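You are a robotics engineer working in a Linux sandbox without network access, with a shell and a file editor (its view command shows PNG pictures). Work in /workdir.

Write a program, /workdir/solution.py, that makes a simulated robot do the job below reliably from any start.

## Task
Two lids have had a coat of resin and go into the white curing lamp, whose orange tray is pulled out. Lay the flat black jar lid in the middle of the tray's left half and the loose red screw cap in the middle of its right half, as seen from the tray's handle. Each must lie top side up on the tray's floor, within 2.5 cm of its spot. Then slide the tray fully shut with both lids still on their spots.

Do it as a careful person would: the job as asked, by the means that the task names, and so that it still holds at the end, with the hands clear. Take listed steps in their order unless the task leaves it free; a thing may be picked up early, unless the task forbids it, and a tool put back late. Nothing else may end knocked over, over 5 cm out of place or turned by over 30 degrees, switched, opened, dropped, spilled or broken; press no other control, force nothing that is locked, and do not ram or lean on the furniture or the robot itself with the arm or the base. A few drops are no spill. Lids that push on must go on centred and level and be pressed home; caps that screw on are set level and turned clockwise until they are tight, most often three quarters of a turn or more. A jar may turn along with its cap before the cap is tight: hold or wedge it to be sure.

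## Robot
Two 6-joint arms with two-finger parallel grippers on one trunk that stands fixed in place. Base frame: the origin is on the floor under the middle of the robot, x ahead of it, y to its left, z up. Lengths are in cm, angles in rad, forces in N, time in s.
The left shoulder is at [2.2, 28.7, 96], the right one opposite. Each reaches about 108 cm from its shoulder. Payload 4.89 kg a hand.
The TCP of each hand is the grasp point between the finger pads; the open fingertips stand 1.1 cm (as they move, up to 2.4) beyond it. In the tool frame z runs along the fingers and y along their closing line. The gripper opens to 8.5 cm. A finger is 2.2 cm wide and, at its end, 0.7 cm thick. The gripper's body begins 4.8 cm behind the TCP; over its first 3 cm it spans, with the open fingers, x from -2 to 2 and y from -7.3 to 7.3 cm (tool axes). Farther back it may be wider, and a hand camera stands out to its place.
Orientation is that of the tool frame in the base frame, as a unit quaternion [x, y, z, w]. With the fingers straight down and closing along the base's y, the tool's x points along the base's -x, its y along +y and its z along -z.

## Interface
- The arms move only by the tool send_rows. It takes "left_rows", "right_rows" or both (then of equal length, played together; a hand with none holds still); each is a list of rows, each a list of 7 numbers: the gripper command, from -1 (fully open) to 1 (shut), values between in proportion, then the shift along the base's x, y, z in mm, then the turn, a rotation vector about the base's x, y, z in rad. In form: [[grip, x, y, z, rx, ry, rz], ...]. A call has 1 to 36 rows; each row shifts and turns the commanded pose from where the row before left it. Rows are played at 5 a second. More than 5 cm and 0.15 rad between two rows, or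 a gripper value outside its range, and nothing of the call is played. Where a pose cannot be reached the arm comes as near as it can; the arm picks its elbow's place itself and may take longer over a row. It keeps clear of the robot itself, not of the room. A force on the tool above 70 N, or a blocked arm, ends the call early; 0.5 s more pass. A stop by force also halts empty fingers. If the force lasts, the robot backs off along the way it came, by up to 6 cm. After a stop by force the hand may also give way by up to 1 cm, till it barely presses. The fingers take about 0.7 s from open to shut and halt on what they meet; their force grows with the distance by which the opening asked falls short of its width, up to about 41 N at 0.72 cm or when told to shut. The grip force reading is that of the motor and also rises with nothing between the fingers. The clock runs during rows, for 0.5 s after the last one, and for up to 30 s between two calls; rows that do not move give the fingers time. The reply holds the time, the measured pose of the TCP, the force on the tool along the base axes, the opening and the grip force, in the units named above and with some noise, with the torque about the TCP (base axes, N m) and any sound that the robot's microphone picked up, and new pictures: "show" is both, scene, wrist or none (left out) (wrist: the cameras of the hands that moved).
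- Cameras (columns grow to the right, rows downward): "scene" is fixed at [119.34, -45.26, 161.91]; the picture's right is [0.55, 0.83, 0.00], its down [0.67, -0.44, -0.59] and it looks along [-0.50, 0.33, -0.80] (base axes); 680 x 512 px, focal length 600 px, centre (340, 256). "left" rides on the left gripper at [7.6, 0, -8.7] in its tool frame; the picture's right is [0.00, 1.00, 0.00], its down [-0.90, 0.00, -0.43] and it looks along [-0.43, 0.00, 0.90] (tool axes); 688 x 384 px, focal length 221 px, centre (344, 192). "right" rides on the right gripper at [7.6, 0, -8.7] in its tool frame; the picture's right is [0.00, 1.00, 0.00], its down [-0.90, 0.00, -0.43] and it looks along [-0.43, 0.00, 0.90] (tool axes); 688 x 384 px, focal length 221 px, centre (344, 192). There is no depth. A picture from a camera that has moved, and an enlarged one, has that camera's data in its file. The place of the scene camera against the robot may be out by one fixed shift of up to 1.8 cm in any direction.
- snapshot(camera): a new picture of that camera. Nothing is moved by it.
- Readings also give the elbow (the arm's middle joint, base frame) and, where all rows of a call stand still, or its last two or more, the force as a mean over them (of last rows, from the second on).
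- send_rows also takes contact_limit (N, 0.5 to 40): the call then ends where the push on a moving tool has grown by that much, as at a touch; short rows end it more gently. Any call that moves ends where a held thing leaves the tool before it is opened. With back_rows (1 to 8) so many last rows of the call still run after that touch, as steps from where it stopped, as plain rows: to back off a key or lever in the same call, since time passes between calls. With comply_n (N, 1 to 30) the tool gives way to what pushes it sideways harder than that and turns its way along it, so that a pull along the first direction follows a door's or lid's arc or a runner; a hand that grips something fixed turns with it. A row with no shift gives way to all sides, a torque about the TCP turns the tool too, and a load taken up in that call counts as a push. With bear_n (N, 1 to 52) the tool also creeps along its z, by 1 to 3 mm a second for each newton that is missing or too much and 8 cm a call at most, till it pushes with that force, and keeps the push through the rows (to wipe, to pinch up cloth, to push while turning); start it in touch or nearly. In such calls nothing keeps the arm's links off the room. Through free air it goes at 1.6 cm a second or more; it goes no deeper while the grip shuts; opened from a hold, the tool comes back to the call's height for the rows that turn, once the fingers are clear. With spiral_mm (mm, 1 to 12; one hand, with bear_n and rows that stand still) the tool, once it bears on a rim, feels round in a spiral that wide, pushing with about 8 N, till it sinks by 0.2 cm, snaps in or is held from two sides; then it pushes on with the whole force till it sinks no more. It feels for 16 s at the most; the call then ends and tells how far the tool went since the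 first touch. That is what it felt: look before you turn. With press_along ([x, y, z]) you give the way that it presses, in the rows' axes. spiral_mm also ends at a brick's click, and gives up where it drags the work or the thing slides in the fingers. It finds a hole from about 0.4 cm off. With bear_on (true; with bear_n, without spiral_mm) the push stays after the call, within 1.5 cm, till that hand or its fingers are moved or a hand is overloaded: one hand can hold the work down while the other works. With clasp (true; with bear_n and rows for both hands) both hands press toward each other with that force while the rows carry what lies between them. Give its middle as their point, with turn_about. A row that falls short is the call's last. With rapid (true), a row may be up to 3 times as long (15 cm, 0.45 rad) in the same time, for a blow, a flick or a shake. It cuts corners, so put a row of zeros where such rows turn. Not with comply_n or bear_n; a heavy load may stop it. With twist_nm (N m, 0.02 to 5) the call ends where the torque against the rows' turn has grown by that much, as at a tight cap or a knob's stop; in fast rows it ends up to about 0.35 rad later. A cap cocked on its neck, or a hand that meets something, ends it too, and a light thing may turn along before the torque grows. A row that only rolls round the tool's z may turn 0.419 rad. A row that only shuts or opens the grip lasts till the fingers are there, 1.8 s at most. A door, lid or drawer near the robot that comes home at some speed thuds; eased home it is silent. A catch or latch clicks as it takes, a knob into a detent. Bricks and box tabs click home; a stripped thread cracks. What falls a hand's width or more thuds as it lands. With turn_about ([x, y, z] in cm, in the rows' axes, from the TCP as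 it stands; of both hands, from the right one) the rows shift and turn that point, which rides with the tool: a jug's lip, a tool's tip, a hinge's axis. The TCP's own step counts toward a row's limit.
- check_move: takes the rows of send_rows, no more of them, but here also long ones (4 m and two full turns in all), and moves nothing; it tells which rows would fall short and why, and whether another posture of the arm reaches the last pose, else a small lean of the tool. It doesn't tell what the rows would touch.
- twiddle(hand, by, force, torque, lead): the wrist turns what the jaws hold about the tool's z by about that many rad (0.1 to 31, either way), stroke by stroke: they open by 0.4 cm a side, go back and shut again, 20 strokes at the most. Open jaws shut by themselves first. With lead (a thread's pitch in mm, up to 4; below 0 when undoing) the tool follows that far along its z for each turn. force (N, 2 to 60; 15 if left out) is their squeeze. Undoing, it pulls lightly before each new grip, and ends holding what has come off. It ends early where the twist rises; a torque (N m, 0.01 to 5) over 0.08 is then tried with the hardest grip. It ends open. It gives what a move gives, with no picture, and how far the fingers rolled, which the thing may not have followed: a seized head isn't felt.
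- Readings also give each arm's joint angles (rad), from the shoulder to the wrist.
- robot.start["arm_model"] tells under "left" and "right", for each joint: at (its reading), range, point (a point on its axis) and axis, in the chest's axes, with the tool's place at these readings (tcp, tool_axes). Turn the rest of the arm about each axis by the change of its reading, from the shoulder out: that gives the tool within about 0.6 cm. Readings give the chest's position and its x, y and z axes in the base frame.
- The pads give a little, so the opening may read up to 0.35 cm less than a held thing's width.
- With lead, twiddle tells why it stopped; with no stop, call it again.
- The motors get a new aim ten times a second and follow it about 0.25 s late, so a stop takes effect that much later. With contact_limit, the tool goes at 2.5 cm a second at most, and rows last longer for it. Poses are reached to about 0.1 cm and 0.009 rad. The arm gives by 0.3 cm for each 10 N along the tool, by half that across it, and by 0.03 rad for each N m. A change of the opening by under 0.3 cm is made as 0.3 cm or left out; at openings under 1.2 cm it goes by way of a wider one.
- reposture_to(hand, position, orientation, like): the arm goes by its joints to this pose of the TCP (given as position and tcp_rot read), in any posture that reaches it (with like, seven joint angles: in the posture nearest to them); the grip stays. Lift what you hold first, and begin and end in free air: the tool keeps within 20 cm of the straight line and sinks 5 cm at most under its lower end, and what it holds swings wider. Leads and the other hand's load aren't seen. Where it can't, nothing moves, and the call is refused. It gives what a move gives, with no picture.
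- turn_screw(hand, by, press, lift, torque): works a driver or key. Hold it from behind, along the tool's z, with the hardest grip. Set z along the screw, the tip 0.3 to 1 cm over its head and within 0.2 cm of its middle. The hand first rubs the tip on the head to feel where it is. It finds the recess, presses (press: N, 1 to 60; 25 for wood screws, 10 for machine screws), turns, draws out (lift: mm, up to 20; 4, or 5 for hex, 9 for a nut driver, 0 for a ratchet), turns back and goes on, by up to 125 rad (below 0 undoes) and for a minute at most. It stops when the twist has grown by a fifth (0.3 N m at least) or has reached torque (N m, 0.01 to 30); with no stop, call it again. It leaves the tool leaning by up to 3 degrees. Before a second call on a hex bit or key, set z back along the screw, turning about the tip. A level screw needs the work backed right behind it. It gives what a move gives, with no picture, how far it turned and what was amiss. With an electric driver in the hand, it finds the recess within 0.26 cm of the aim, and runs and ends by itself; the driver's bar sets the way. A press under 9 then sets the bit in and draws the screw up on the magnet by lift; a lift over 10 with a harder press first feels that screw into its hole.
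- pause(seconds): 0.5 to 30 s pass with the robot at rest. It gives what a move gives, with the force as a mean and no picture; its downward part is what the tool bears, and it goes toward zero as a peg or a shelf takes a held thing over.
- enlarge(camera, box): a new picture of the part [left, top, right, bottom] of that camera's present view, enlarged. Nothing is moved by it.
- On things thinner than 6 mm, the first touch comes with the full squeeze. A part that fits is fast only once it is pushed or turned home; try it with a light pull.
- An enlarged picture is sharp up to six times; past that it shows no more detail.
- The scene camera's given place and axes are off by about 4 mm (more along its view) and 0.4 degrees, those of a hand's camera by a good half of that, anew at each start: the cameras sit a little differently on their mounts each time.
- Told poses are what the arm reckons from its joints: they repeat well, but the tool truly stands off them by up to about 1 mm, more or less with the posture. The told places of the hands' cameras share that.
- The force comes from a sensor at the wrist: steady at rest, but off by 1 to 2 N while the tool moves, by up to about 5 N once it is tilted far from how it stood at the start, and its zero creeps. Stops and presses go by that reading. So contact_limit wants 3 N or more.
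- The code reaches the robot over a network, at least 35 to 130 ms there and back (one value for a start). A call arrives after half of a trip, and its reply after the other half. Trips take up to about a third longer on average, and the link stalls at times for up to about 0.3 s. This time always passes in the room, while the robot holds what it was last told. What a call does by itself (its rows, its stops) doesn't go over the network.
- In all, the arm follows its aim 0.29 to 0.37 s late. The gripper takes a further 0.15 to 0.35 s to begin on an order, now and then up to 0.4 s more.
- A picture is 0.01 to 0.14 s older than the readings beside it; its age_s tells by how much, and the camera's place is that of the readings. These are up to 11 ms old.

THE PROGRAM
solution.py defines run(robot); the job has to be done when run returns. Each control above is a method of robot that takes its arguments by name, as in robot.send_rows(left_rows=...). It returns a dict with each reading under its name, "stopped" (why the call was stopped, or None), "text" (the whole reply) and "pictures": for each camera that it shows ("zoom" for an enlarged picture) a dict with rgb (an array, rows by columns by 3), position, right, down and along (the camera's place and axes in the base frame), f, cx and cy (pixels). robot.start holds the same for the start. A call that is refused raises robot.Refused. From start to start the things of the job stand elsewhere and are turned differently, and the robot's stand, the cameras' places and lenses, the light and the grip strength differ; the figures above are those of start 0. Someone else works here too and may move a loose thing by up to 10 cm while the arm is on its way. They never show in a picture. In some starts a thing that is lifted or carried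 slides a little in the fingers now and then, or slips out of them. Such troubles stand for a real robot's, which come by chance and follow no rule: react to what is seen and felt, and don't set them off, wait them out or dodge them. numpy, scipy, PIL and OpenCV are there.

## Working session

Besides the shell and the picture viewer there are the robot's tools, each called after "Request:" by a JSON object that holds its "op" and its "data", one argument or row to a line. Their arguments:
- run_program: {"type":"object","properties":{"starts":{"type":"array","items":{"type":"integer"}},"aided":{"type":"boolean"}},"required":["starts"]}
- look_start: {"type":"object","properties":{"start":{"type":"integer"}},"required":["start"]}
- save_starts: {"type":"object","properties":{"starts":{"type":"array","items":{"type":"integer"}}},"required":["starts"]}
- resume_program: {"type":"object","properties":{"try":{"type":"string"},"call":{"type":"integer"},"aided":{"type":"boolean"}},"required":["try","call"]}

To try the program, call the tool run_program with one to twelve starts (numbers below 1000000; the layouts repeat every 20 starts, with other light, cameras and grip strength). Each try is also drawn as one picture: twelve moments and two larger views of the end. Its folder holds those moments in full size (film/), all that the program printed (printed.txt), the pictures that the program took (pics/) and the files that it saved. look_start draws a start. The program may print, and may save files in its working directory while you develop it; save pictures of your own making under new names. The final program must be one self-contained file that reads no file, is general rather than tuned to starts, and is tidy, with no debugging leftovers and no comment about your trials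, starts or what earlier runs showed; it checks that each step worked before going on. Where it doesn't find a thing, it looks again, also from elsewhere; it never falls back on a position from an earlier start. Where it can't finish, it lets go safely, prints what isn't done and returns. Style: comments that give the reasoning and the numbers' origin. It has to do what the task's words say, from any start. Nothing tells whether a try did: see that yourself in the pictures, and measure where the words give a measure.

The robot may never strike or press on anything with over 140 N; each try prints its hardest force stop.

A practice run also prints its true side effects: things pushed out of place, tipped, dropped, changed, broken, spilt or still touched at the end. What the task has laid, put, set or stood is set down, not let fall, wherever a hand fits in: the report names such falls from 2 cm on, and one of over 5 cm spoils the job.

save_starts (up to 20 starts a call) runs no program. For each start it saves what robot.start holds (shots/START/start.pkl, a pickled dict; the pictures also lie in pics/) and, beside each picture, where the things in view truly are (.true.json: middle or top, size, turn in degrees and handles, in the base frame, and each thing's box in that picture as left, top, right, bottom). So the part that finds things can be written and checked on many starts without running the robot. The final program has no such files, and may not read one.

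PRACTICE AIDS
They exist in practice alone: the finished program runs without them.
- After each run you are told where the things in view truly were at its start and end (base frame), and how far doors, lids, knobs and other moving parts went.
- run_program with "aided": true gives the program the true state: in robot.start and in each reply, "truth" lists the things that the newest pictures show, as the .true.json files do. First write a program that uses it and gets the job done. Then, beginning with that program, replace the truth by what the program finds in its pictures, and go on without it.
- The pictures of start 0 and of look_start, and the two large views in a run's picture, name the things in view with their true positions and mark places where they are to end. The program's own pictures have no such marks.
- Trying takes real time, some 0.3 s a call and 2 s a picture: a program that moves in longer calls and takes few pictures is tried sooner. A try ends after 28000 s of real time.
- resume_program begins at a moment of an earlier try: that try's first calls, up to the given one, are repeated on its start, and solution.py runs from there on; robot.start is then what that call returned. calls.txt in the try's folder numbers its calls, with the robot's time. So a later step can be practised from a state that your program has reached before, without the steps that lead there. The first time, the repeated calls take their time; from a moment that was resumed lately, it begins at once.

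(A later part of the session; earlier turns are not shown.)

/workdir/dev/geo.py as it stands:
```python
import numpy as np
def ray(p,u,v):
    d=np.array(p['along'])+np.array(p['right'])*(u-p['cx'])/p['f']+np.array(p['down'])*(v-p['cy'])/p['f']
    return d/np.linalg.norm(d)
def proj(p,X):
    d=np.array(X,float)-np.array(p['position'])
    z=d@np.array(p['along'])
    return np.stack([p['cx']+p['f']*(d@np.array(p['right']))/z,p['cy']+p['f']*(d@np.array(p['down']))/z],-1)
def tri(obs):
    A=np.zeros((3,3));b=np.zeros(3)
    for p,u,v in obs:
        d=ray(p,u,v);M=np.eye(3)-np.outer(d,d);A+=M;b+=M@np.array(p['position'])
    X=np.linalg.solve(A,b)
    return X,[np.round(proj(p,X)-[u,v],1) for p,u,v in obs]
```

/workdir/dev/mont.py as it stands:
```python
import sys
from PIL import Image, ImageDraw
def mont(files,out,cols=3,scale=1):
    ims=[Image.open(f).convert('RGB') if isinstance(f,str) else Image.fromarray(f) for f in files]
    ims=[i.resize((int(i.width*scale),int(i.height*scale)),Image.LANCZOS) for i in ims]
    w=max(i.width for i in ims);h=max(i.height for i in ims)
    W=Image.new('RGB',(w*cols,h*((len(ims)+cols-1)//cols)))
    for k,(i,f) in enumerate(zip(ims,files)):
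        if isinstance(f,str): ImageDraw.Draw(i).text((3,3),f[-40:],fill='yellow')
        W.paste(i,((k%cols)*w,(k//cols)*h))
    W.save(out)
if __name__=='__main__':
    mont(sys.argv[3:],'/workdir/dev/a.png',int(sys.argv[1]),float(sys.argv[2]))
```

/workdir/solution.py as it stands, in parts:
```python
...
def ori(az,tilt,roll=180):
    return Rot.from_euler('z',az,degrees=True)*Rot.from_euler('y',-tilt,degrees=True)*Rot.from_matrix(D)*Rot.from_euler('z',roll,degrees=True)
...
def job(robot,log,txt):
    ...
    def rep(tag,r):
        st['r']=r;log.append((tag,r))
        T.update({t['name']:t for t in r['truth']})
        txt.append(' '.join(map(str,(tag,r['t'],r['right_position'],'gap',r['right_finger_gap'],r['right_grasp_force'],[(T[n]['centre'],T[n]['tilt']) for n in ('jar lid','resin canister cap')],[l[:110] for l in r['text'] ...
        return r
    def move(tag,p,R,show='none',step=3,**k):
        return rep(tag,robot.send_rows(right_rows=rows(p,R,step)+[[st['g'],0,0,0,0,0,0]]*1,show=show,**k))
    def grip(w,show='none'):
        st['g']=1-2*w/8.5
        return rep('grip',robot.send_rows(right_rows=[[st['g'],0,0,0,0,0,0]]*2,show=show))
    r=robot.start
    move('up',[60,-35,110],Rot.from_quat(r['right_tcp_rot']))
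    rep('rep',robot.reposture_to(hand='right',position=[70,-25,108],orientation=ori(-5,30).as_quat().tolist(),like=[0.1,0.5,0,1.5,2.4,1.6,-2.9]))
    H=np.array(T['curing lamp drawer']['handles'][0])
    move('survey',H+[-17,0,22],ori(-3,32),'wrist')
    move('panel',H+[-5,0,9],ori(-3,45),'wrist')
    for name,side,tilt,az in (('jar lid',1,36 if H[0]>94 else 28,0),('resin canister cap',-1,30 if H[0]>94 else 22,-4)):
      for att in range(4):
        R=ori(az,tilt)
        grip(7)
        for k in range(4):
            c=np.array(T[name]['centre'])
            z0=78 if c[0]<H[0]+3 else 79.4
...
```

View /workdir/dev/a.png

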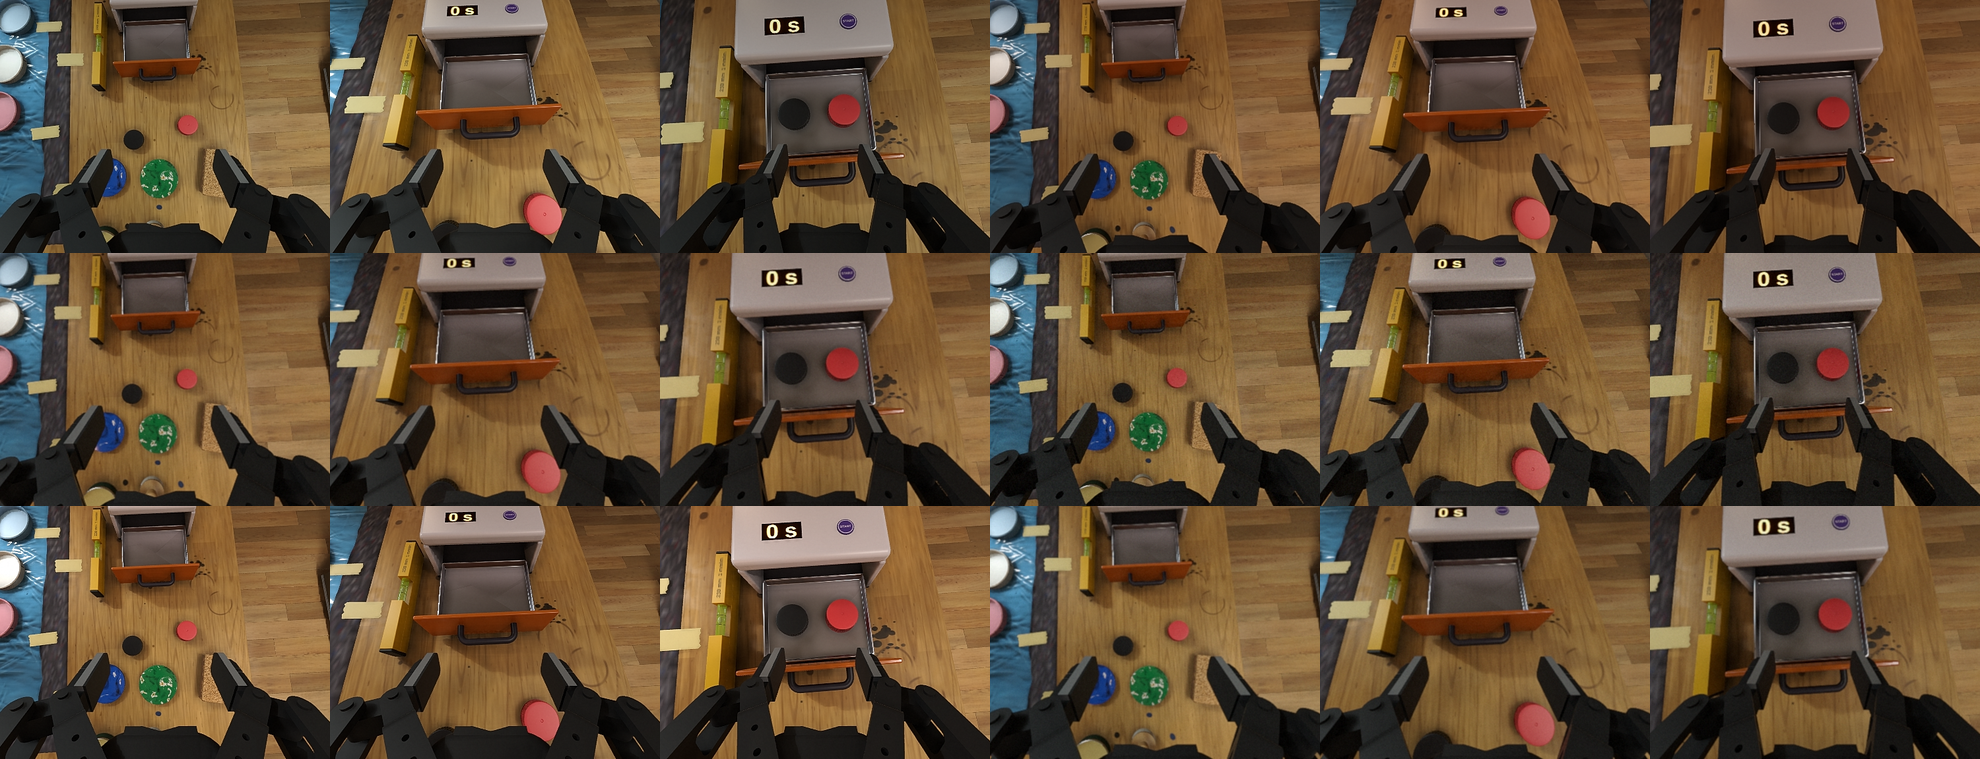

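```bash
cd /workdir && cp solution.py dev/aided1.py && python3 - <<'E'
s=open('dev/aided1.py').read()
i=s.index("    move('survey'")
s=s[:i]+'''    rep('left',robot.send_rows(left_rows=[[-1,0,0,30,0,0,0]]*4+[[-1,0,40,0,0,0,0]]*6))
    def tcp(c,h,az,tilt):
        u=np.array([np.cos(np.radians(az)),np.sin(np.radians(az)),0]);t=np.radians(tilt)
        low=2.05*np.cos(t)+1.1*abs(np.sin(t))
        ahead=2.05*np.sin(t)-1.1*np.cos(t)*np.sign(t)+0.8*np.sign(t)*np.cos(2*t)
        return c-u*ahead+[0,0,-h/2+low+.22]
    az=-82
    for name,side,h in (('jar lid',1,1.5),('resin canister cap',-1,2.1)):
        c=np.array(T[name]['centre']);c[2]=78+h/2
        A,B=ori(az,55),ori(az,-35)
        a=A.inv().apply(tcp(c,h,az,55)-c);b=B.inv().apply(tcp(c,h,az,-35)-c)
        e=np.array([c[0],c[1],78+2.55]);Z=np.array([0,0,1.])
        grip(7)
        move('above',c+A.apply(a)+12*Z,ori(az,20))
        move('above',c+A.apply(a)+5*Z,A,'both')
        move('down',c+A.apply(a),A,'both',contact_limit=5)
        grip(4.2)
        move('lift',e+A.apply(a)+1.5*Z,A)
        move('turn',e+B.apply(a)+1.5*Z,B)
        move('set',e+B.apply(a)-.3*Z,B,'both',step=.12,contact_limit=3)
        grip(6.2,'wrist')
        move('regrip',e+A.apply(b),A,'both')
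        grip(4.2)
        move('lift',e+A.apply(b)+1.5*Z,A)
        move('turn',e+B.apply(b)+1.5*Z,B)
        move('low',c+B.apply(b)+.7*Z,B,contact_limit=4)
        move('set',c+B.apply(b)-.3*Z,B,'both',step=.1,contact_limit=3)
        grip(7)
        move('up',c+B.apply(b)+8*Z,B)
        R=ori(-4,28)
        move('hover',c+[-.5,0,8],R,'wrist')
    grip(8.5)
    move('survey',H+[-17,0,22],ori(-3,32),'both')
    for name,side,h in (('jar lid',1,1.5),('resin canister cap',-1,2.1)):
        grip(7)
        c=np.array(T[name]['centre']);g=np.array([c[0]-.5,c[1],80.55])
        move('hover',g+[-6,0,6],R,'wrist')
        move('hover',g+[0,0,6],R,'wrist')
        move('down',g,R,'wrist',contact_limit=5)
        grip(4.2)
        r=move('lift',[g[0],g[1],90.5],R,'wrist',step=2)
        t=H+[9.8,4*side,0];t[2]=79.4+2.55
        r=move('over',[t[0]-.5,t[1],90.5],R,'wrist',step=2)
        r=move('low',t+[0,0,1],R,'wrist',contact_limit=5)
        move('set',t+[0,0,-.4],R,step=.1,contact_limit=3)
        grip(6.2)
        move('up',t+[-1,0,9],R,'wrist',step=1.5)
    grip(8.5)
    move('check',H+[3,0,9],ori(-4,35),'both')
    move('panel',H+[-5,0,9],ori(-3,45),'wrist')
'''
open('solution.py','w').write(s)
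E
```

```text
(no output)
```

Request:
{"op": "run_program", "data": {
  "starts": [22],
  "aided": true
}}

```text
start 22: the program ran to its end; ended at 156 s after 66 calls; force stops 0; side effects: none; picture: runs/005_start22/film.png
truly, at the start (base frame, cm): jar lid middle [77.0, -5.0, 78.7], turned -90.0 degrees; curing lamp tray top [100.9, -12.0, 79.3], turned -90.0 degrees; resin canister cap middle [80.0, -19.0, 79.0], turned -90.0 degrees; curing lamp drawer middle [98.2, -12.0, 80.8], slid to 12.5 (shut 0.0, open 12.5); spray bottle middle [40.0, 18.0, 91.5], turned -70.0 degrees; wax tin middle [52.0, 3.0, 79.2], turned -90.0 degrees; sanding block middle [68.0, -25.0, 79.5], turned -10.0 degrees; resin coaster middle [68.0, 2.0, 78.4], turned -50.0 degrees; felt polishing pad middle [54.0, -9.0, 80.2], turned -90.0 degrees; dosing cup middle [44.0, 35.0, 82.1], turned -90.0 degrees; stirring stick middle [32.0, 4.0, 78.1], turned -87.0 degrees; resin coaster middle [67.0, -11.0, 78.4], turned -10.0 degrees; stirring stick middle [28.5, 4.0, 78.1], turned -91.0 degrees; cotton cloth middle [36.2, -19.2, 78.1], its own corners [[23.1, -7.5, 78.1], [24.3, -31.4, 78.1], [48.5, -30.4, 78.1], [47.3, -6.5, 78.1]], 100% lying open; stirring stick middle [25.0, 4.0, 78.1], turned -95.0 degrees
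truly, at the end (base frame, cm): jar lid middle [101.4, -7.9, 80.2], turned 99.0 degrees; curing lamp tray top [100.9, -12.0, 79.3], turned -90.0 degrees; resin canister cap middle [101.4, -15.9, 80.5], turned 95.0 degrees; curing lamp drawer middle [98.2, -12.0, 80.8], slid to 12.5 (shut 0.0, open 12.5); resin coaster middle [67.0, -11.0, 78.4], turned -10.0 degrees; spirit level middle [102.0, 3.0, 80.0], turned -2.0 degrees; sanding block middle [68.0, -25.0, 79.5], turned -10.0 degrees; start key middle [111.0, -16.5, 87.5], slid to -0.0 (shut 0.0, open 0.2); resin coaster middle [68.0, 2.0, 78.4], turned -50.0 degrees; curing lamp middle [115.0, -12.0, 82.7], turned -90.0 degrees; felt polishing pad middle [54.0, -9.0, 80.2], turned -90.0 degrees; spray bottle middle [40.0, 18.0, 91.5], turned -70.0 degrees; dosing cup middle [44.0, 35.0, 82.1], turned -90.0 degrees; wax tin middle [52.0, 3.0, 79.2], turned -90.0 degrees; coaster mould middle [86.0, 30.0, 79.1], turned -90.0 degrees; coaster mould middle [99.0, 29.0, 79.1], turned -90.0 degrees
truly, parts that move: curing lamp drawer slides from 0 (shut) to 125 (open) mm: 125 at the start, 125 to 125 on the way, 125 at the end; start key slides from 0 (shut) to 2 (open) mm: -0 at the start, -0 to -0 on the way, -0 at the end
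```

```bash
cd /workdir && sed -n 4,38p runs/005_start22/steps.txt | grep -E "^(down|set|grip|hover|regrip)" | cut -c1-140; cat > dev/show.py <<'E'
import pickle,sys
sys.path.insert(0,'/workdir/dev')
from mont import mont
L=pickle.load(open(sys.argv[1]+'/log.pkl','rb'))
cam=sys.argv[2];tags=sys.argv[3].split(',');box=list(map(int,sys.argv[6].split(','))) if len(sys.argv)>6 else [0,0,999,999]
mont([r['pictures'][cam]['rgb'][box[1]:box[3],box[0]:box[2]] for t,r in L if cam in r.get('pictures',{}) and (t in tags or tags==['all'])],'/workdir/dev/a.png',int(sys.argv[4]),float(sys.argv[5]))
E
python3 dev/show.py runs/005_start22 scene down,set,regrip 4 .6 && cp dev/a.png dev/b.png;  python3 dev/show.py runs/005_start22 right hover,survey,down,over,up,check,panel 5 1.3 210,70,480,310
```

```text
grip 9.6 [69.99, -24.96, 107.98] gap 7.0 0.1 [([77.0, -5.0, 78.7], 0), ([80.0, -19.0, 79.0], 0)] []
down 17.7 [76.85, -4.27, 80.34] gap 7.0 0.0 [([77.0, -5.0, 78.7], 0), ([80.0, -19.0, 79.0], 0)] []
grip 20.0 [76.85, -4.27, 80.34] gap 5.04 25.1 [([77.0, -5.0, 78.8], 0), ([80.0, -19.0, 79.0], 0)] []
set 28.6 [77.18, -6.54, 81.38] gap 5.04 25.3 [([76.9, -4.8, 80.5], 90), ([80.0, -19.0, 79.0], 0)] ['stopped in row 16 (right hand): the forc
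grip 30.1 [77.18, -6.54, 81.38] gap 6.24 0.1 [([76.8, -4.8, 80.5], 90), ([80.0, -19.0, 79.0], 0)] []
regrip 33.8 [76.71, -3.21, 81.1] gap 6.24 0.0 [([76.8, -4.8, 80.5], 90), ([80.0, -19.0, 79.0], 0)] []
grip 36.0 [76.71, -3.22, 81.09] gap 4.96 20.9 [([76.9, -4.8, 80.7], 90), ([80.0, -19.0, 79.0], 0)] []
set 45.5 [77.06, -5.51, 80.49] gap 4.96 19.9 [([77.0, -4.9, 78.8], 180), ([80.0, -19.0, 79.0], 0)] ['stopped in row 11 (right hand): the for
grip 47.0 [77.06, -5.51, 80.49] gap 7.0 0.1 [([77.0, -4.9, 78.7], 180), ([80.0, -19.0, 79.0], 0)] []
hover 52.3 [76.47, -4.92, 86.71] gap 7.0 0.1 [([77.0, -4.9, 78.7], 180), ([80.0, -19.0, 79.0], 0)] []
grip 53.3 [76.47, -4.94, 86.7] gap 7.0 0.1 [([77.0, -4.9, 78.7], 180), ([80.0, -19.0, 79.0], 0)] []
down 61.5 [79.87, -18.27, 80.26] gap 7.0 0.0 [([77.0, -4.9, 78.7], 180), ([80.0, -19.0, 79.0], 0)] []
grip 63.8 [79.87, -18.27, 80.27] gap 5.08 25.6 [([77.0, -4.9, 78.7], 180), ([80.0, -19.0, 79.0], 0)] []
set 72.2 [80.2, -20.26, 81.35] gap 5.08 25.5 [([77.0, -4.9, 78.7], 180), ([80.0, -18.9, 80.5], 90)] ['stopped in row 15 (right hand): the fo
grip 73.7 [80.2, -20.26, 81.35] gap 6.28 0.0 [([77.0, -4.9, 78.7], 180), ([79.4, -18.9, 80.5], 90)] []
regrip 77.3 [79.76, -17.49, 81.07] gap 6.28 0.1 [([77.0, -4.9, 78.7], 180), ([79.4, -18.8, 80.5], 90)] []
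grip 79.6 [79.78, -17.5, 81.08] gap 5.04 25.5 [([77.0, -4.9, 78.7], 180), ([80.0, -19.1, 80.5], 90)] []
set 88.4 [80.1, -19.49, 80.78] gap 5.04 25.1 [([77.0, -4.9, 78.7], 180), ([80.0, -18.8, 79.1], 178)] ['stopped in row 8 (right hand): the fo
grip 89.9 [80.09, -19.49, 80.79] gap 7.04 0.1 [([77.0, -4.9, 78.7], 180), ([80.0, -18.8, 79.0], 180)] []
```

View /workdir/dev/b.png

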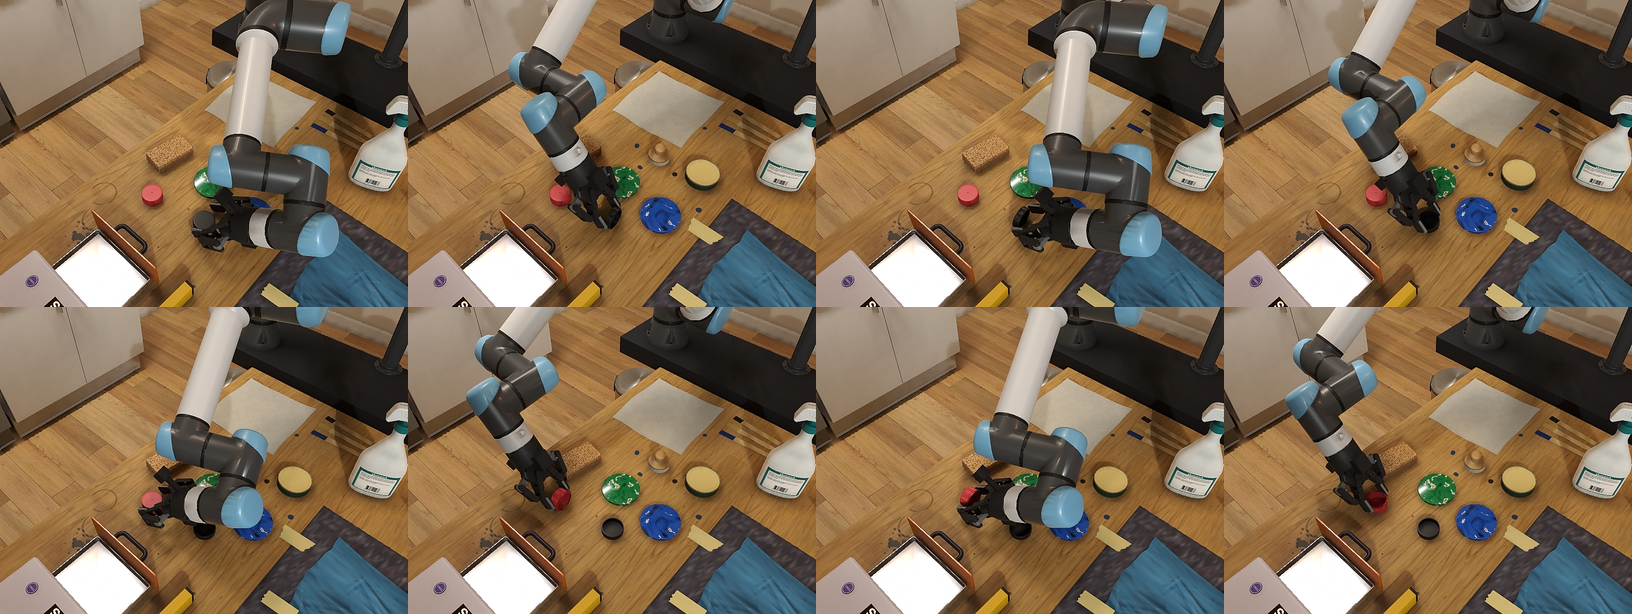

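View /workdir/dev/a.png

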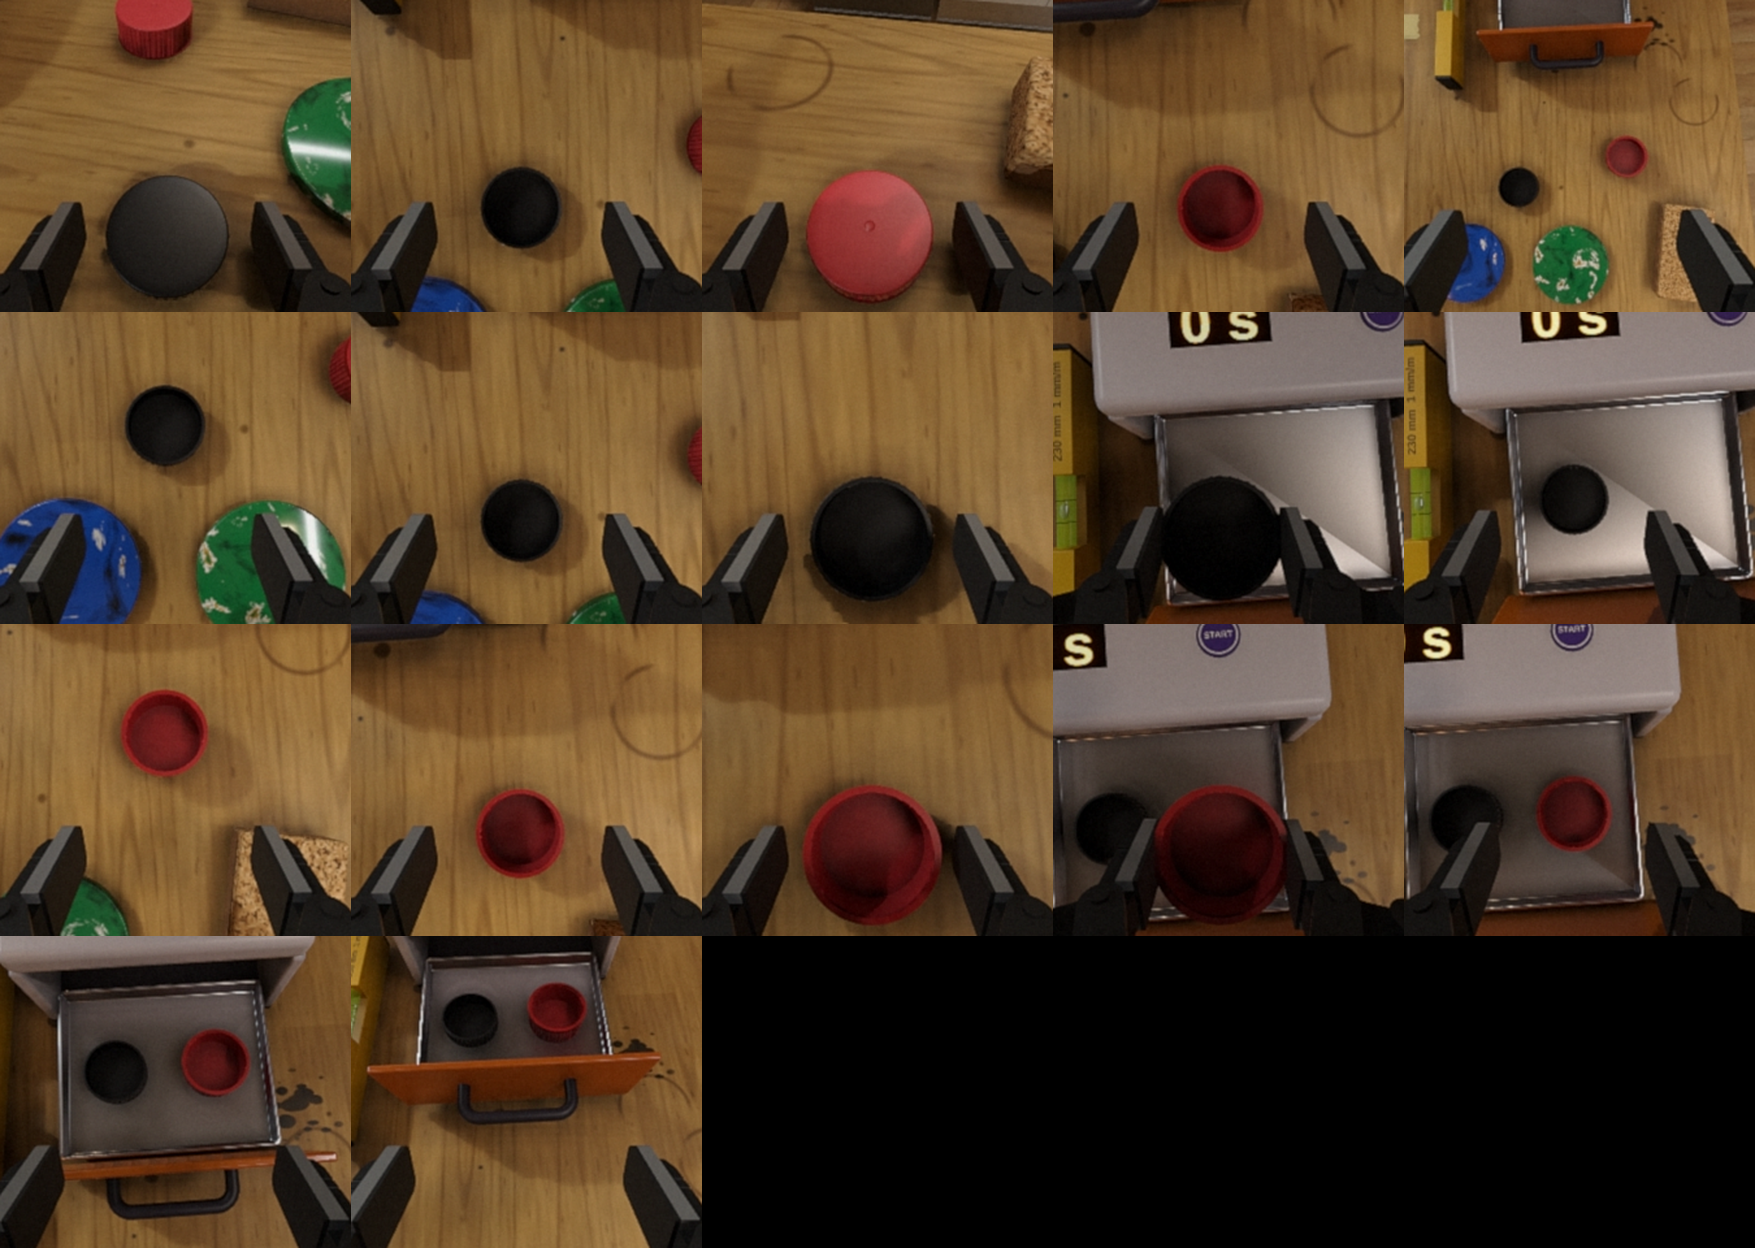

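```bash
cd /workdir && cp solution.py dev/aided_flip.py
cat > dev/t4.py <<'E'
import pickle,sys,cv2,json,glob
sys.path.insert(0,'dev')
from geo import *
from mont import mont
ims=[]
for f in ['runs/004_start20/log.pkl','runs/004_start21/log.pkl','runs/004_start26/log.pkl']:
    L=pickle.load(open(f,'rb'))
    for tag,r in L:
        if tag in('survey','panel','back') and r['pictures']:
            H=[t for t in r['truth'] if t['name']=='curing lamp drawer'][0]['handles'][0]
            p=r['pictures']['right'];u,v=proj(p,np.add(H,[3,0,0])).astype(int)
            c=p['rgb'][max(0,v-45):v+45,u-125:u+125]
            l=np.log(cv2.GaussianBlur(c.astype(np.float32),(0,0),.7)+5)
            a=l[...,0]-l[...,1];b=l[...,1]-l[...,2]
            m=np.stack([(a>.55)*255,(a>.65)*255,(a>.55)*(b>.75)*255],-1).astype(np.uint8)
            ims.append(np.vstack([c,m]))
mont(ims,'dev/a.png',3,2.3)
E
python3 dev/t4.py
```

```text
(no output)
```

View /workdir/dev/a.png

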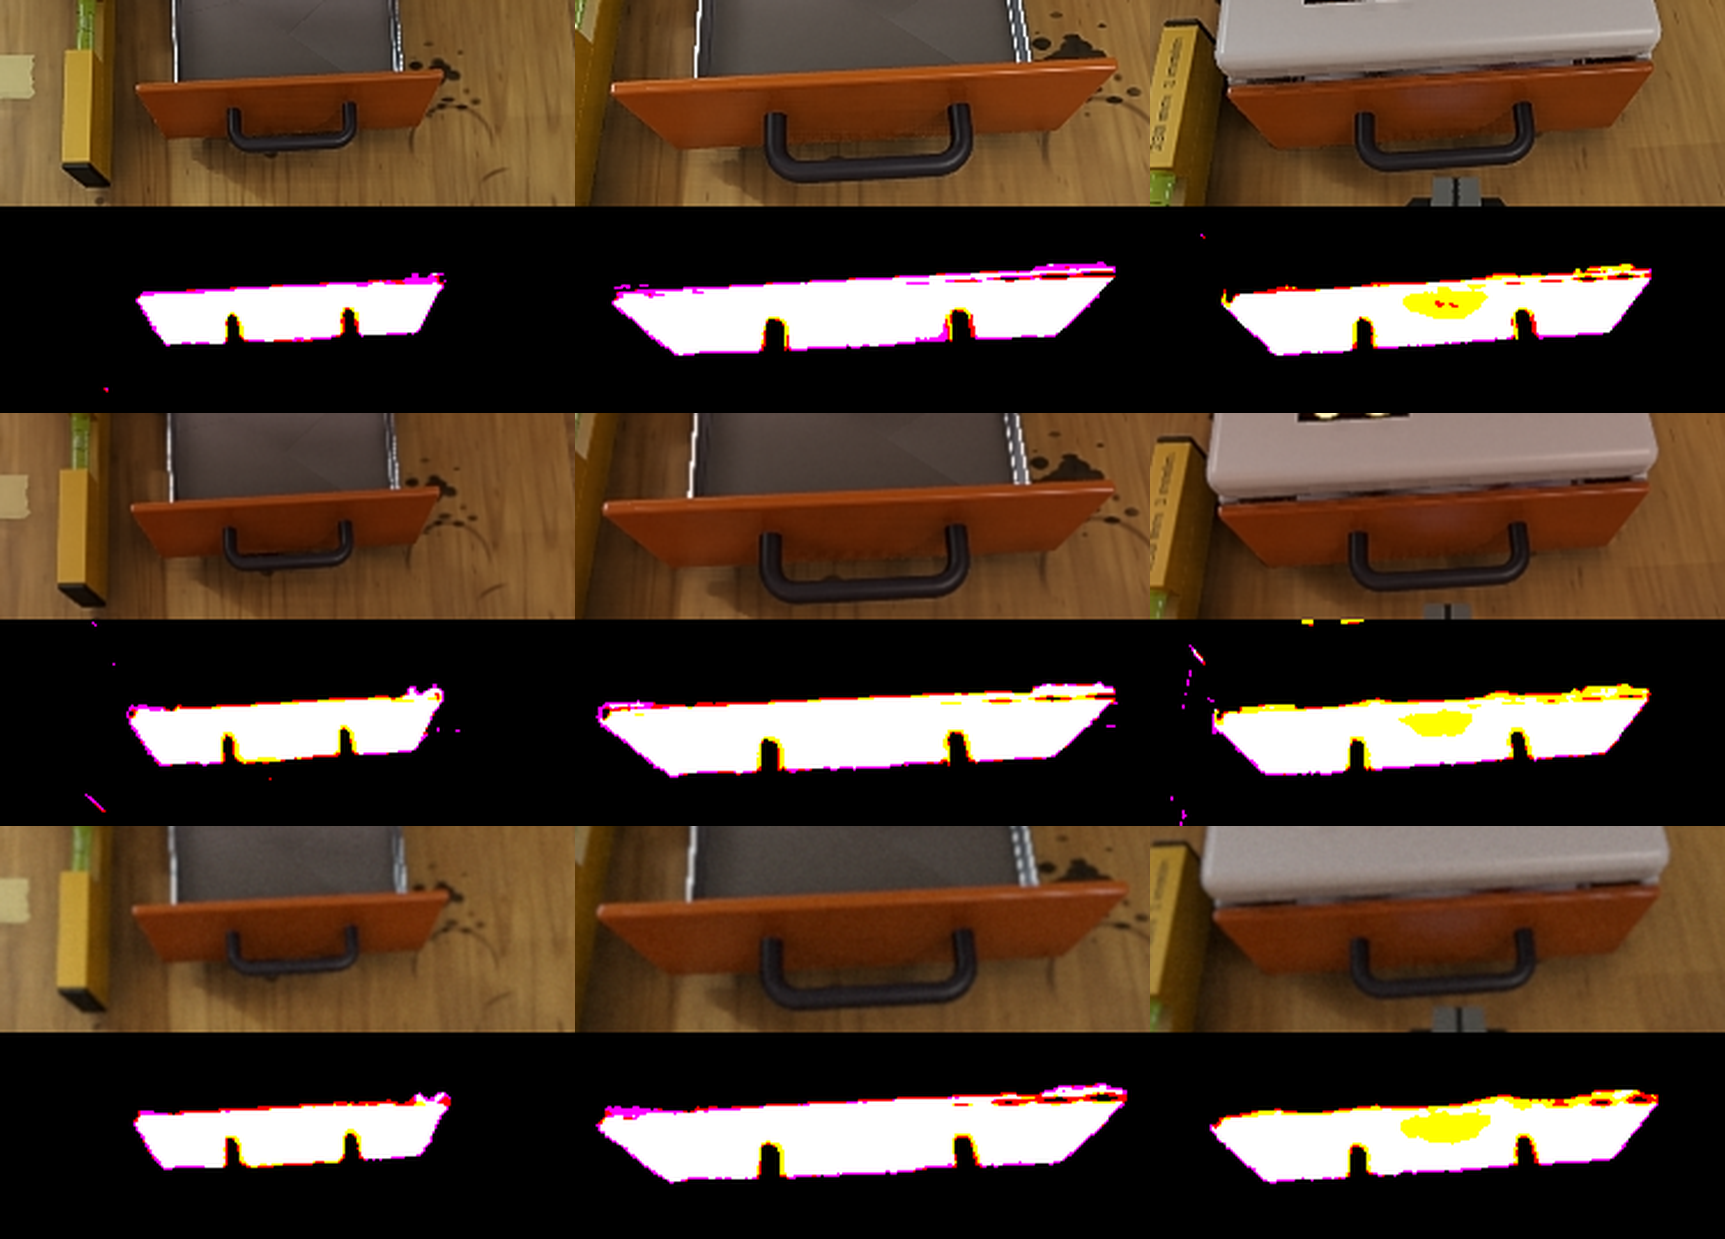

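```bash
cd /workdir && cat > dev/see.py <<'E'
from collections import namedtuple

import cv2
import numpy as np
from scipy.ndimage import map_coordinates
from scipy.optimize import least_squares
from scipy.spatial.transform import Rotation

UP = np.array([0.0, 0.0, 1.0])
Lid = namedtuple("Lid", "name red height side")
JAR_LID = Lid("black jar lid", False, 1.5, +1)
SCREW_CAP = Lid("red screw cap", True, 2.1, -1)
RADIUS = 2.53
PANEL_HALF, PANEL_FOOT, PANEL_TOP = 9.8, 0.7, 7.6
FLOOR = 1.4
WOOD = (0.30, 0.58)

def unit(v):
    return v / np.maximum(np.linalg.norm(v, axis=-1, keepdims=True), 1e-9)

def fingertip(gap):
    return float(np.interp(gap, [0, 2.5, 5.1, 7, 8.5], [2.4, 2.35, 2.05, 1.6, 1.1]))

class Tray:
    def __init__(self, origin, yaw):
        self.origin, self.yaw = np.array(origin, float), float(yaw)
        self.axes = Rotation.from_euler("z", yaw).as_matrix()
    def to_base(self, p):
        return np.asarray(p, float) @ self.axes.T + self.origin
    def from_base(self, p):
        return (np.asarray(p, float) - self.origin) @ self.axes
    def holds(self, p):
        q = self.from_base(p)
        return (q[..., 0] > 0) & (q[..., 0] < 14.4) & (np.abs(q[..., 1]) < 8.3)
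    def ground(self, p):
        return self.origin[2] + FLOOR * self.holds(p)

class View:
    def __init__(self, picture, hand=None):
        self.eye = np.array(picture["position"], float)
        self.axes = np.array([picture[k] for k in ("right", "down", "along")], float)
        self.focal = picture["f"]
        self.centre = np.array([picture["cx"], picture["cy"]]) - 0.5
        logs = np.log(cv2.GaussianBlur(np.asarray(picture["rgb"], np.float32), (0, 0), 0.7) + 5)
        self.light = logs.mean(axis=2)
        self.red = logs[..., 0] - logs[..., 1]
        self.yellow = logs[..., 1] - logs[..., 2]
        wood = (np.abs(self.red - WOOD[0]) < 0.2) & (np.abs(self.yellow - WOOD[1]) < 0.25)
        if wood.mean() > 0.1:
            self.cast = np.median(self.red[wood]), np.median(self.yellow[wood])
            self.red += WOOD[0] - np.median(self.red[wood])
            self.yellow += WOOD[1] - np.median(self.yellow[wood])
        self.open = np.ones_like(self.light)
        if hand is not None:
            self._mask_fingers(*hand)

    def _mask_fingers(self, position, rotation, gap):
        tip, half = fingertip(gap), gap / 2
        sections = [(1.1, half, half + 0.8, tip), (1.1, half, half + 1.6, tip - 3.7),
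                    (1.5, half, half + 3.0, tip - 4.5), (2.0, 0.9, 7.0, -6.5)]
        parts = list(zip(sections, sections[1:])) + [((1.7, 0, 2, -4.8), (2.0, 0, 4, -7.0))]
        for side in (-1, 1):
            for part in parts:
                corners = [(x, side * y, z) for width, inner, outer, z in part
                           for x in (-width, width) for y in (inner, outer)]
                pixels = self.project(position + rotation.apply(corners))
                cv2.fillConvexPoly(self.open, cv2.convexHull(np.int32(pixels.round())), 0)
        self.open = cv2.erode(self.open, np.ones((9, 9), np.uint8))

    def project(self, points):
        local = (points - self.eye) @ self.axes.T
        return self.centre + self.focal * local[..., :2] / np.maximum(local[..., 2:], 0.1)

    def ray(self, pixels):
        flat = (np.asarray(pixels, float) - self.centre) / self.focal
        return flat @ self.axes[:2] + self.axes[2]

def sample(image, pixels):
    return map_coordinates(image, [pixels[..., 1], pixels[..., 0]], order=1, cval=0.0)

def panel_outlines(view):
    orange = np.uint8((view.red > 0.65) & (view.yellow > 0.3) & (view.open > 0))
    orange = cv2.morphologyEx(orange, cv2.MORPH_OPEN, np.ones((3, 3), np.uint8))
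    contours, _ = cv2.findContours(orange, cv2.RETR_EXTERNAL, cv2.CHAIN_APPROX_NONE)
    contours = sorted(contours, key=cv2.contourArea, reverse=True)
    return [c[:, 0].astype(float) for c in contours[:3] if cv2.contourArea(c) > 400]

def panel_pixels(view, pose, dims=None):
    h, f, t = dims if dims is not None else (PANEL_HALF, PANEL_FOOT, PANEL_TOP)
    return view.project(Tray(pose[:3], pose[3]).to_base([(0, h, f), (0, h, t), (0, -h, t), (0, -h, f)]))

def outside(corners, pixels):
    edges = unit(np.roll(corners, -1, axis=0) - corners)
    normals = np.stack([edges[:, 1], -edges[:, 0]], axis=1)
    return ((pixels[:, None] - corners) * normals).sum(axis=2).max(axis=1)

def find_tray(view, table=None):
    turns = np.linspace(0, 2 * np.pi, 24, endpoint=False)
    ways = np.stack([np.cos(turns), np.sin(turns)])
    for outline in panel_outlines(view):
        def corners(p):
            return panel_pixels(view, [p[0], p[1], p[2] if table is None else table, p[3]])
        depth = 2 * PANEL_HALF * view.focal / np.ptp(outline, axis=0).max()
        sight = depth * view.ray(outline.mean(axis=0))
        pose = [*(view.eye + sight - 4 * UP), np.arctan2(sight[1], sight[0])]
        extent = (outline @ ways).max(axis=0)
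        pose = least_squares(lambda p: (corners(p) @ ways).max(axis=0) - extent, pose).x
        pose = least_squares(lambda p: outside(corners(p), outline) + 0.5, pose, loss="cauchy").x
        fit = np.mean(np.abs(outside(corners(pose), outline)) < 2)
        area = cv2.contourArea(np.float32(outline)) / cv2.contourArea(np.float32(corners(pose)))
        if fit > 0.6 and area > 0.75:
            t = Tray([pose[0], pose[1], pose[2] if table is None else table], pose[3]); t.q=(fit,area)
            return t
    return None

def spokes(axes, count):
    first = unit(np.cross(axes, [0.36, 0.48, -0.8]))
    second = np.cross(axes, first)
    turns = np.linspace(0, 2 * np.pi, count, endpoint=False)[:, None]
    return first[:, None] * np.cos(turns) + second[:, None] * np.sin(turns)

def likeness(view, lid):
    if lid.red:
        return np.clip(np.minimum(view.red - view.yellow, view.red + view.yellow) / 0.7, 0, 1)
    return np.clip(1.5 - np.hypot(view.red - 0.05, view.yellow - 0.05) / 0.3, 0, 1)

def match(view, lid, centres, axes, slack, count=32):
    out = spokes(axes, count)
    to_eye = view.eye - centres
    side_seen = np.sign(((to_eye[:, None] - RADIUS * out) * out).sum(axis=2, keepdims=True))
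    nearer = (axes * np.sign((to_eye * axes).sum(axis=1, keepdims=True)))[:, None]
    rim = view.project(centres[:, None] + RADIUS * out - side_seen * nearer * lid.height / 2)
    ring = view.project(centres[:, None] + RADIUS * out)
    middle = view.project(centres)[:, None]
    along = unit(np.roll(ring, -1, axis=1) - np.roll(ring, 1, axis=1))
    normal = np.stack([along[..., 1], -along[..., 0]], axis=2)
    normal *= np.sign((normal * (ring - middle)).sum(axis=2, keepdims=True))
    normal *= np.maximum(slack * view.focal / np.linalg.norm(to_eye, axis=1), 1.5)[:, None, None]
    inner, outer, core = rim - normal, rim + normal, (rim + middle) / 2
    like = likeness(view, lid)
    step = sample(like, inner) - sample(like, outer)
    if not lid.red:
        step = np.maximum(step, sample(view.light, outer) - sample(view.light, inner))
    seen = sample(view.open, inner) * sample(view.open, outer)
    edge = np.tanh(step / 0.4) * sample(like, core)
    return (edge * seen).sum(axis=1) / np.maximum(seen.sum(axis=1), 0.7 * count)

def grid(reach, step):
    ticks = np.arange(-reach, reach + step / 2, step)
    x, y = np.meshgrid(ticks, ticks)
    return np.stack([x.ravel(), y.ravel(), 0 * x.ravel()], axis=1)

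def find_flat(view, lid, tray, near, reach):
    best = np.array(near, float)
    for reach, step, slack, count in ((reach, 0.4, 0.45, 16), (0.4, 0.05, 0.2, 48)):
        centres = best + grid(reach, step)
        centres[:, 2] = tray.ground(centres) + lid.height / 2
        centres = centres[sample(likeness(view, lid) * view.open, view.project(centres)) > 0.4]
        if not len(centres):
            return None, 0
        scores = match(view, lid, centres, np.tile(UP, (len(centres), 1)), slack, count)
        best = centres[scores.argmax()]
    return best, match(view, lid, best[None], UP[None], 0.3, 48)[0]

def hollowness(view, lid, centre):
    out = spokes(UP[None], 48)[0]
    top = centre + UP * lid.height / 2
    rim, inside = (view.project(top + r * out) for r in (2.28, 1.9))
    seen = sample(view.open, rim) > 0.5
    return np.median((sample(view.light, rim) - sample(view.light, inside))[seen])
E
cat > dev/data.py <<'E'
import pickle,glob,numpy as np
from scipy.spatial.transform import Rotation
def items(pat):
    for f in sorted(glob.glob(f'/workdir/runs/{pat}/log.pkl')):
        L=pickle.load(open(f,'rb'));T={}
        for tag,r in L:
            T.update({t['name']:t for t in r.get('truth',[])})
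            if 'right' in r.get('pictures',{}) and 'right_position' in r:
                yield f.split('/')[-2],tag,r,dict(T),(np.array(r['right_position']),Rotation.from_quat(r['right_tcp_rot']),r['right_finger_gap'])
E
cat > dev/t5.py <<'E'
import sys,time
sys.path.insert(0,'dev')
from see import *
from data import items
np.set_printoptions(precision=2,suppress=True,linewidth=200)
obs=[]
for run,tag,r,T,hand in items('004*'):
    if tag in('survey','panel','front','back'):
        v=View(r['pictures']['right'],hand);H=np.array(T['curing lamp drawer']['handles'][0])
        obs.append((v,panel_outlines(v)[0],H,run,tag))
f=lambda d:np.concatenate([outside(panel_pixels(v,[H[0]+d[3],H[1],78,0],d[:3]),o)+.5 for v,o,H,*_ in obs])
d=least_squares(f,[9.8,.7,7.6,2.9],loss='soft_l1',f_scale=2).x;print(d)
import see;see.PANEL_HALF,see.PANEL_FOOT,see.PANEL_TOP=d[:3]
for v,o,H,run,tag in obs:
    t=find_tray(v);t2=find_tray(v,78)
    print(run,tag,np.array(v.cast),t.origin-[H[0]+d[3],H[1],78],round(np.degrees(t.yaw),1),np.array(t.q),t2.origin-[H[0]+d[3],H[1],78])
E
python3 dev/t5.py
```

```text
[10.15  0.9   8.02  2.9 ]
004_start20 survey [0.24 0.52] [ 0.37 -0.21 -0.5 ] 0.3 [0.87 0.94] [ 0.08 -0.05  0.  ]
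004_start20 panel [0.26 0.52] [ 0.14 -0.01 -0.36] -0.6 [0.79 0.93] [-0.01 -0.21  0.  ]Traceback (most recent call last):
  File "/workdir/dev/t5.py", line 16, in <module>
    print(run,tag,np.array(v.cast),t.origin-[H[0]+d[3],H[1],78],round(np.degrees(t.yaw),1),np.array(t.q),t2.origin-[H[0]+d[3],H[1],78])
                                   ^^^^^^^^
AttributeError: 'NoneType' object has no attribute 'origin'
```

```bash
cd /workdir && sed -i 's/(view.yellow > 0.3) \& (view.open/(view.yellow > 0.6 * view.red) \& (view.open/' dev/see.py && sed -i "s/loss='soft_l1',f_scale=2/loss='cauchy',f_scale=3/; s/    print(run,tag,np.array(v.cast)/    if t is None or t2 is None: print(run,tag,t,t2);continue\n&/" dev/t5.py && python3 dev/t5.py
```

```text
[10.16  0.71  8.01  2.92]
004_start20 survey [0.24 0.52] [ 0.4  -0.21 -0.57] 0.3 [0.86 0.92] [ 0.09 -0.34  0.  ]
004_start20 panel [0.26 0.52] [ 0.13 -0.07 -0.31] -0.3 [0.76 0.91] [ 0.01 -0.2   0.  ]
004_start20 front <see.Tray object at 0x7f79f984e810> None
004_start20 back [0.29 0.51] [ 0.2  -0.07 -0.19] -0.1 [0.78 0.92] [ 0.12 -0.08  0.  ]
004_start21 survey [0.34 0.55] [ 0.06  0.21 -0.44] 0.2 [0.86 0.93] [-0.19  0.28  0.  ]
004_start21 panel [0.36 0.55] [-0.24  0.19 -0.1 ] -0.1 [0.75 0.9 ] [-0.27  0.17  0.  ]
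004_start21 front [0.36 0.57] [-0.31  0.19 -0.07] -0.1 [0.67 0.92] [-0.34  0.19  0.  ]
004_start21 back [0.38 0.54] [-0.23  0.25 -0.08] 0.1 [0.79 0.92] [-0.26  0.25  0.  ]
004_start22 survey [0.3  0.53] [ 0.18  0.27 -0.13] -0.1 [0.85 0.93] [0.11 0.27 0.  ]
004_start22 panel [0.32 0.54] [-0.23  0.19  0.3 ] -0.0 [0.77 0.91] [-0.13  0.24  0.  ]
004_start22 front None None
004_start22 back [0.34 0.54] [-0.2   0.36  0.3 ] -0.1 [0.79 0.93] [-0.07  0.36  0.  ]
004_start23 survey [0.28 0.54] [ 0.47  0.14 -0.53] 0.1 [0.85 0.93] [0.17 0.13 0.  ]
004_start23 panel [0.29 0.54] [ 0.02  0.14 -0.  ] -0.1 [0.77 0.9 ] [0.02 0.14 0.  ]
004_start23 front [0.29 0.56] [-0.02  0.14 -0.03] -0.2 [0.67 0.92] [-0.03  0.14  0.  ]
004_start23 back [0.32 0.54] [ 0.07  0.18 -0.04] 0.1 [0.8  0.93] [0.05 0.17 0.  ]
004_start25 survey [0.3  0.52] [ 0.55  0.26 -0.7 ] 0.1 [0.85 0.93] [0.15 0.05 0.  ]
004_start25 panel [0.32 0.54] [ 0.22  0.26 -0.11] -0.4 [0.77 0.92] [0.18 0.24 0.  ]
004_start25 front [0.32 0.55] [ 0.22  0.2  -0.02] -0.3 [0.67 0.93] [0.21 0.2  0.  ]
004_start25 back [0.34 0.52] [ 0.29  0.31 -0.2 ] -0.3 [0.77 0.92] [0.2  0.29 0.  ]
004_start26 survey [0.27 0.52] [ 0.34 -0.1   0.21] -0.3 [0.85 0.93] [ 0.45 -0.11  0.  ]
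004_start26 panel [0.29 0.54] [-0.21 -0.05  0.74] -0.3 [0.77 0.9 ] [0.07 0.26 0.  ]
004_start26 front None None
004_start26 back [0.31 0.53] [-0.2   0.06  0.71] -0.4 [0.77 0.93] [0.14 0.1  0.  ]
```

```bash
cd /workdir && cat >> dev/t5.py <<'E'
from mont import mont
ims=[]
for run,tag,r,T,hand in items('004_start2[06]'):
    if tag in('survey','panel','front'):
        v=View(r['pictures']['right'],hand);H=np.array(T['curing lamp drawer']['handles'][0])
        S=2.4
        im=r['pictures']['right']['rgb'].copy();im[v.open<.5,2]+=70
        im=cv2.resize(im,None,fx=S,fy=S,interpolation=cv2.INTER_CUBIC)
        c=panel_pixels(v,[H[0]+2.9,H[1],78,0],(10,.8,8))
        cv2.polylines(im,[np.int32((c+.5)*S)],True,(0,255,0))
        for q in panel_outlines(v)[0]: im[int((q[1]+.5)*S),int((q[0]+.5)*S)]=255
        ims.append(im[60:760,430:1230])
mont(ims,'dev/a.png',3,.8)
E
python3 dev/t5.py >/dev/null
```

```text
(no output)
```

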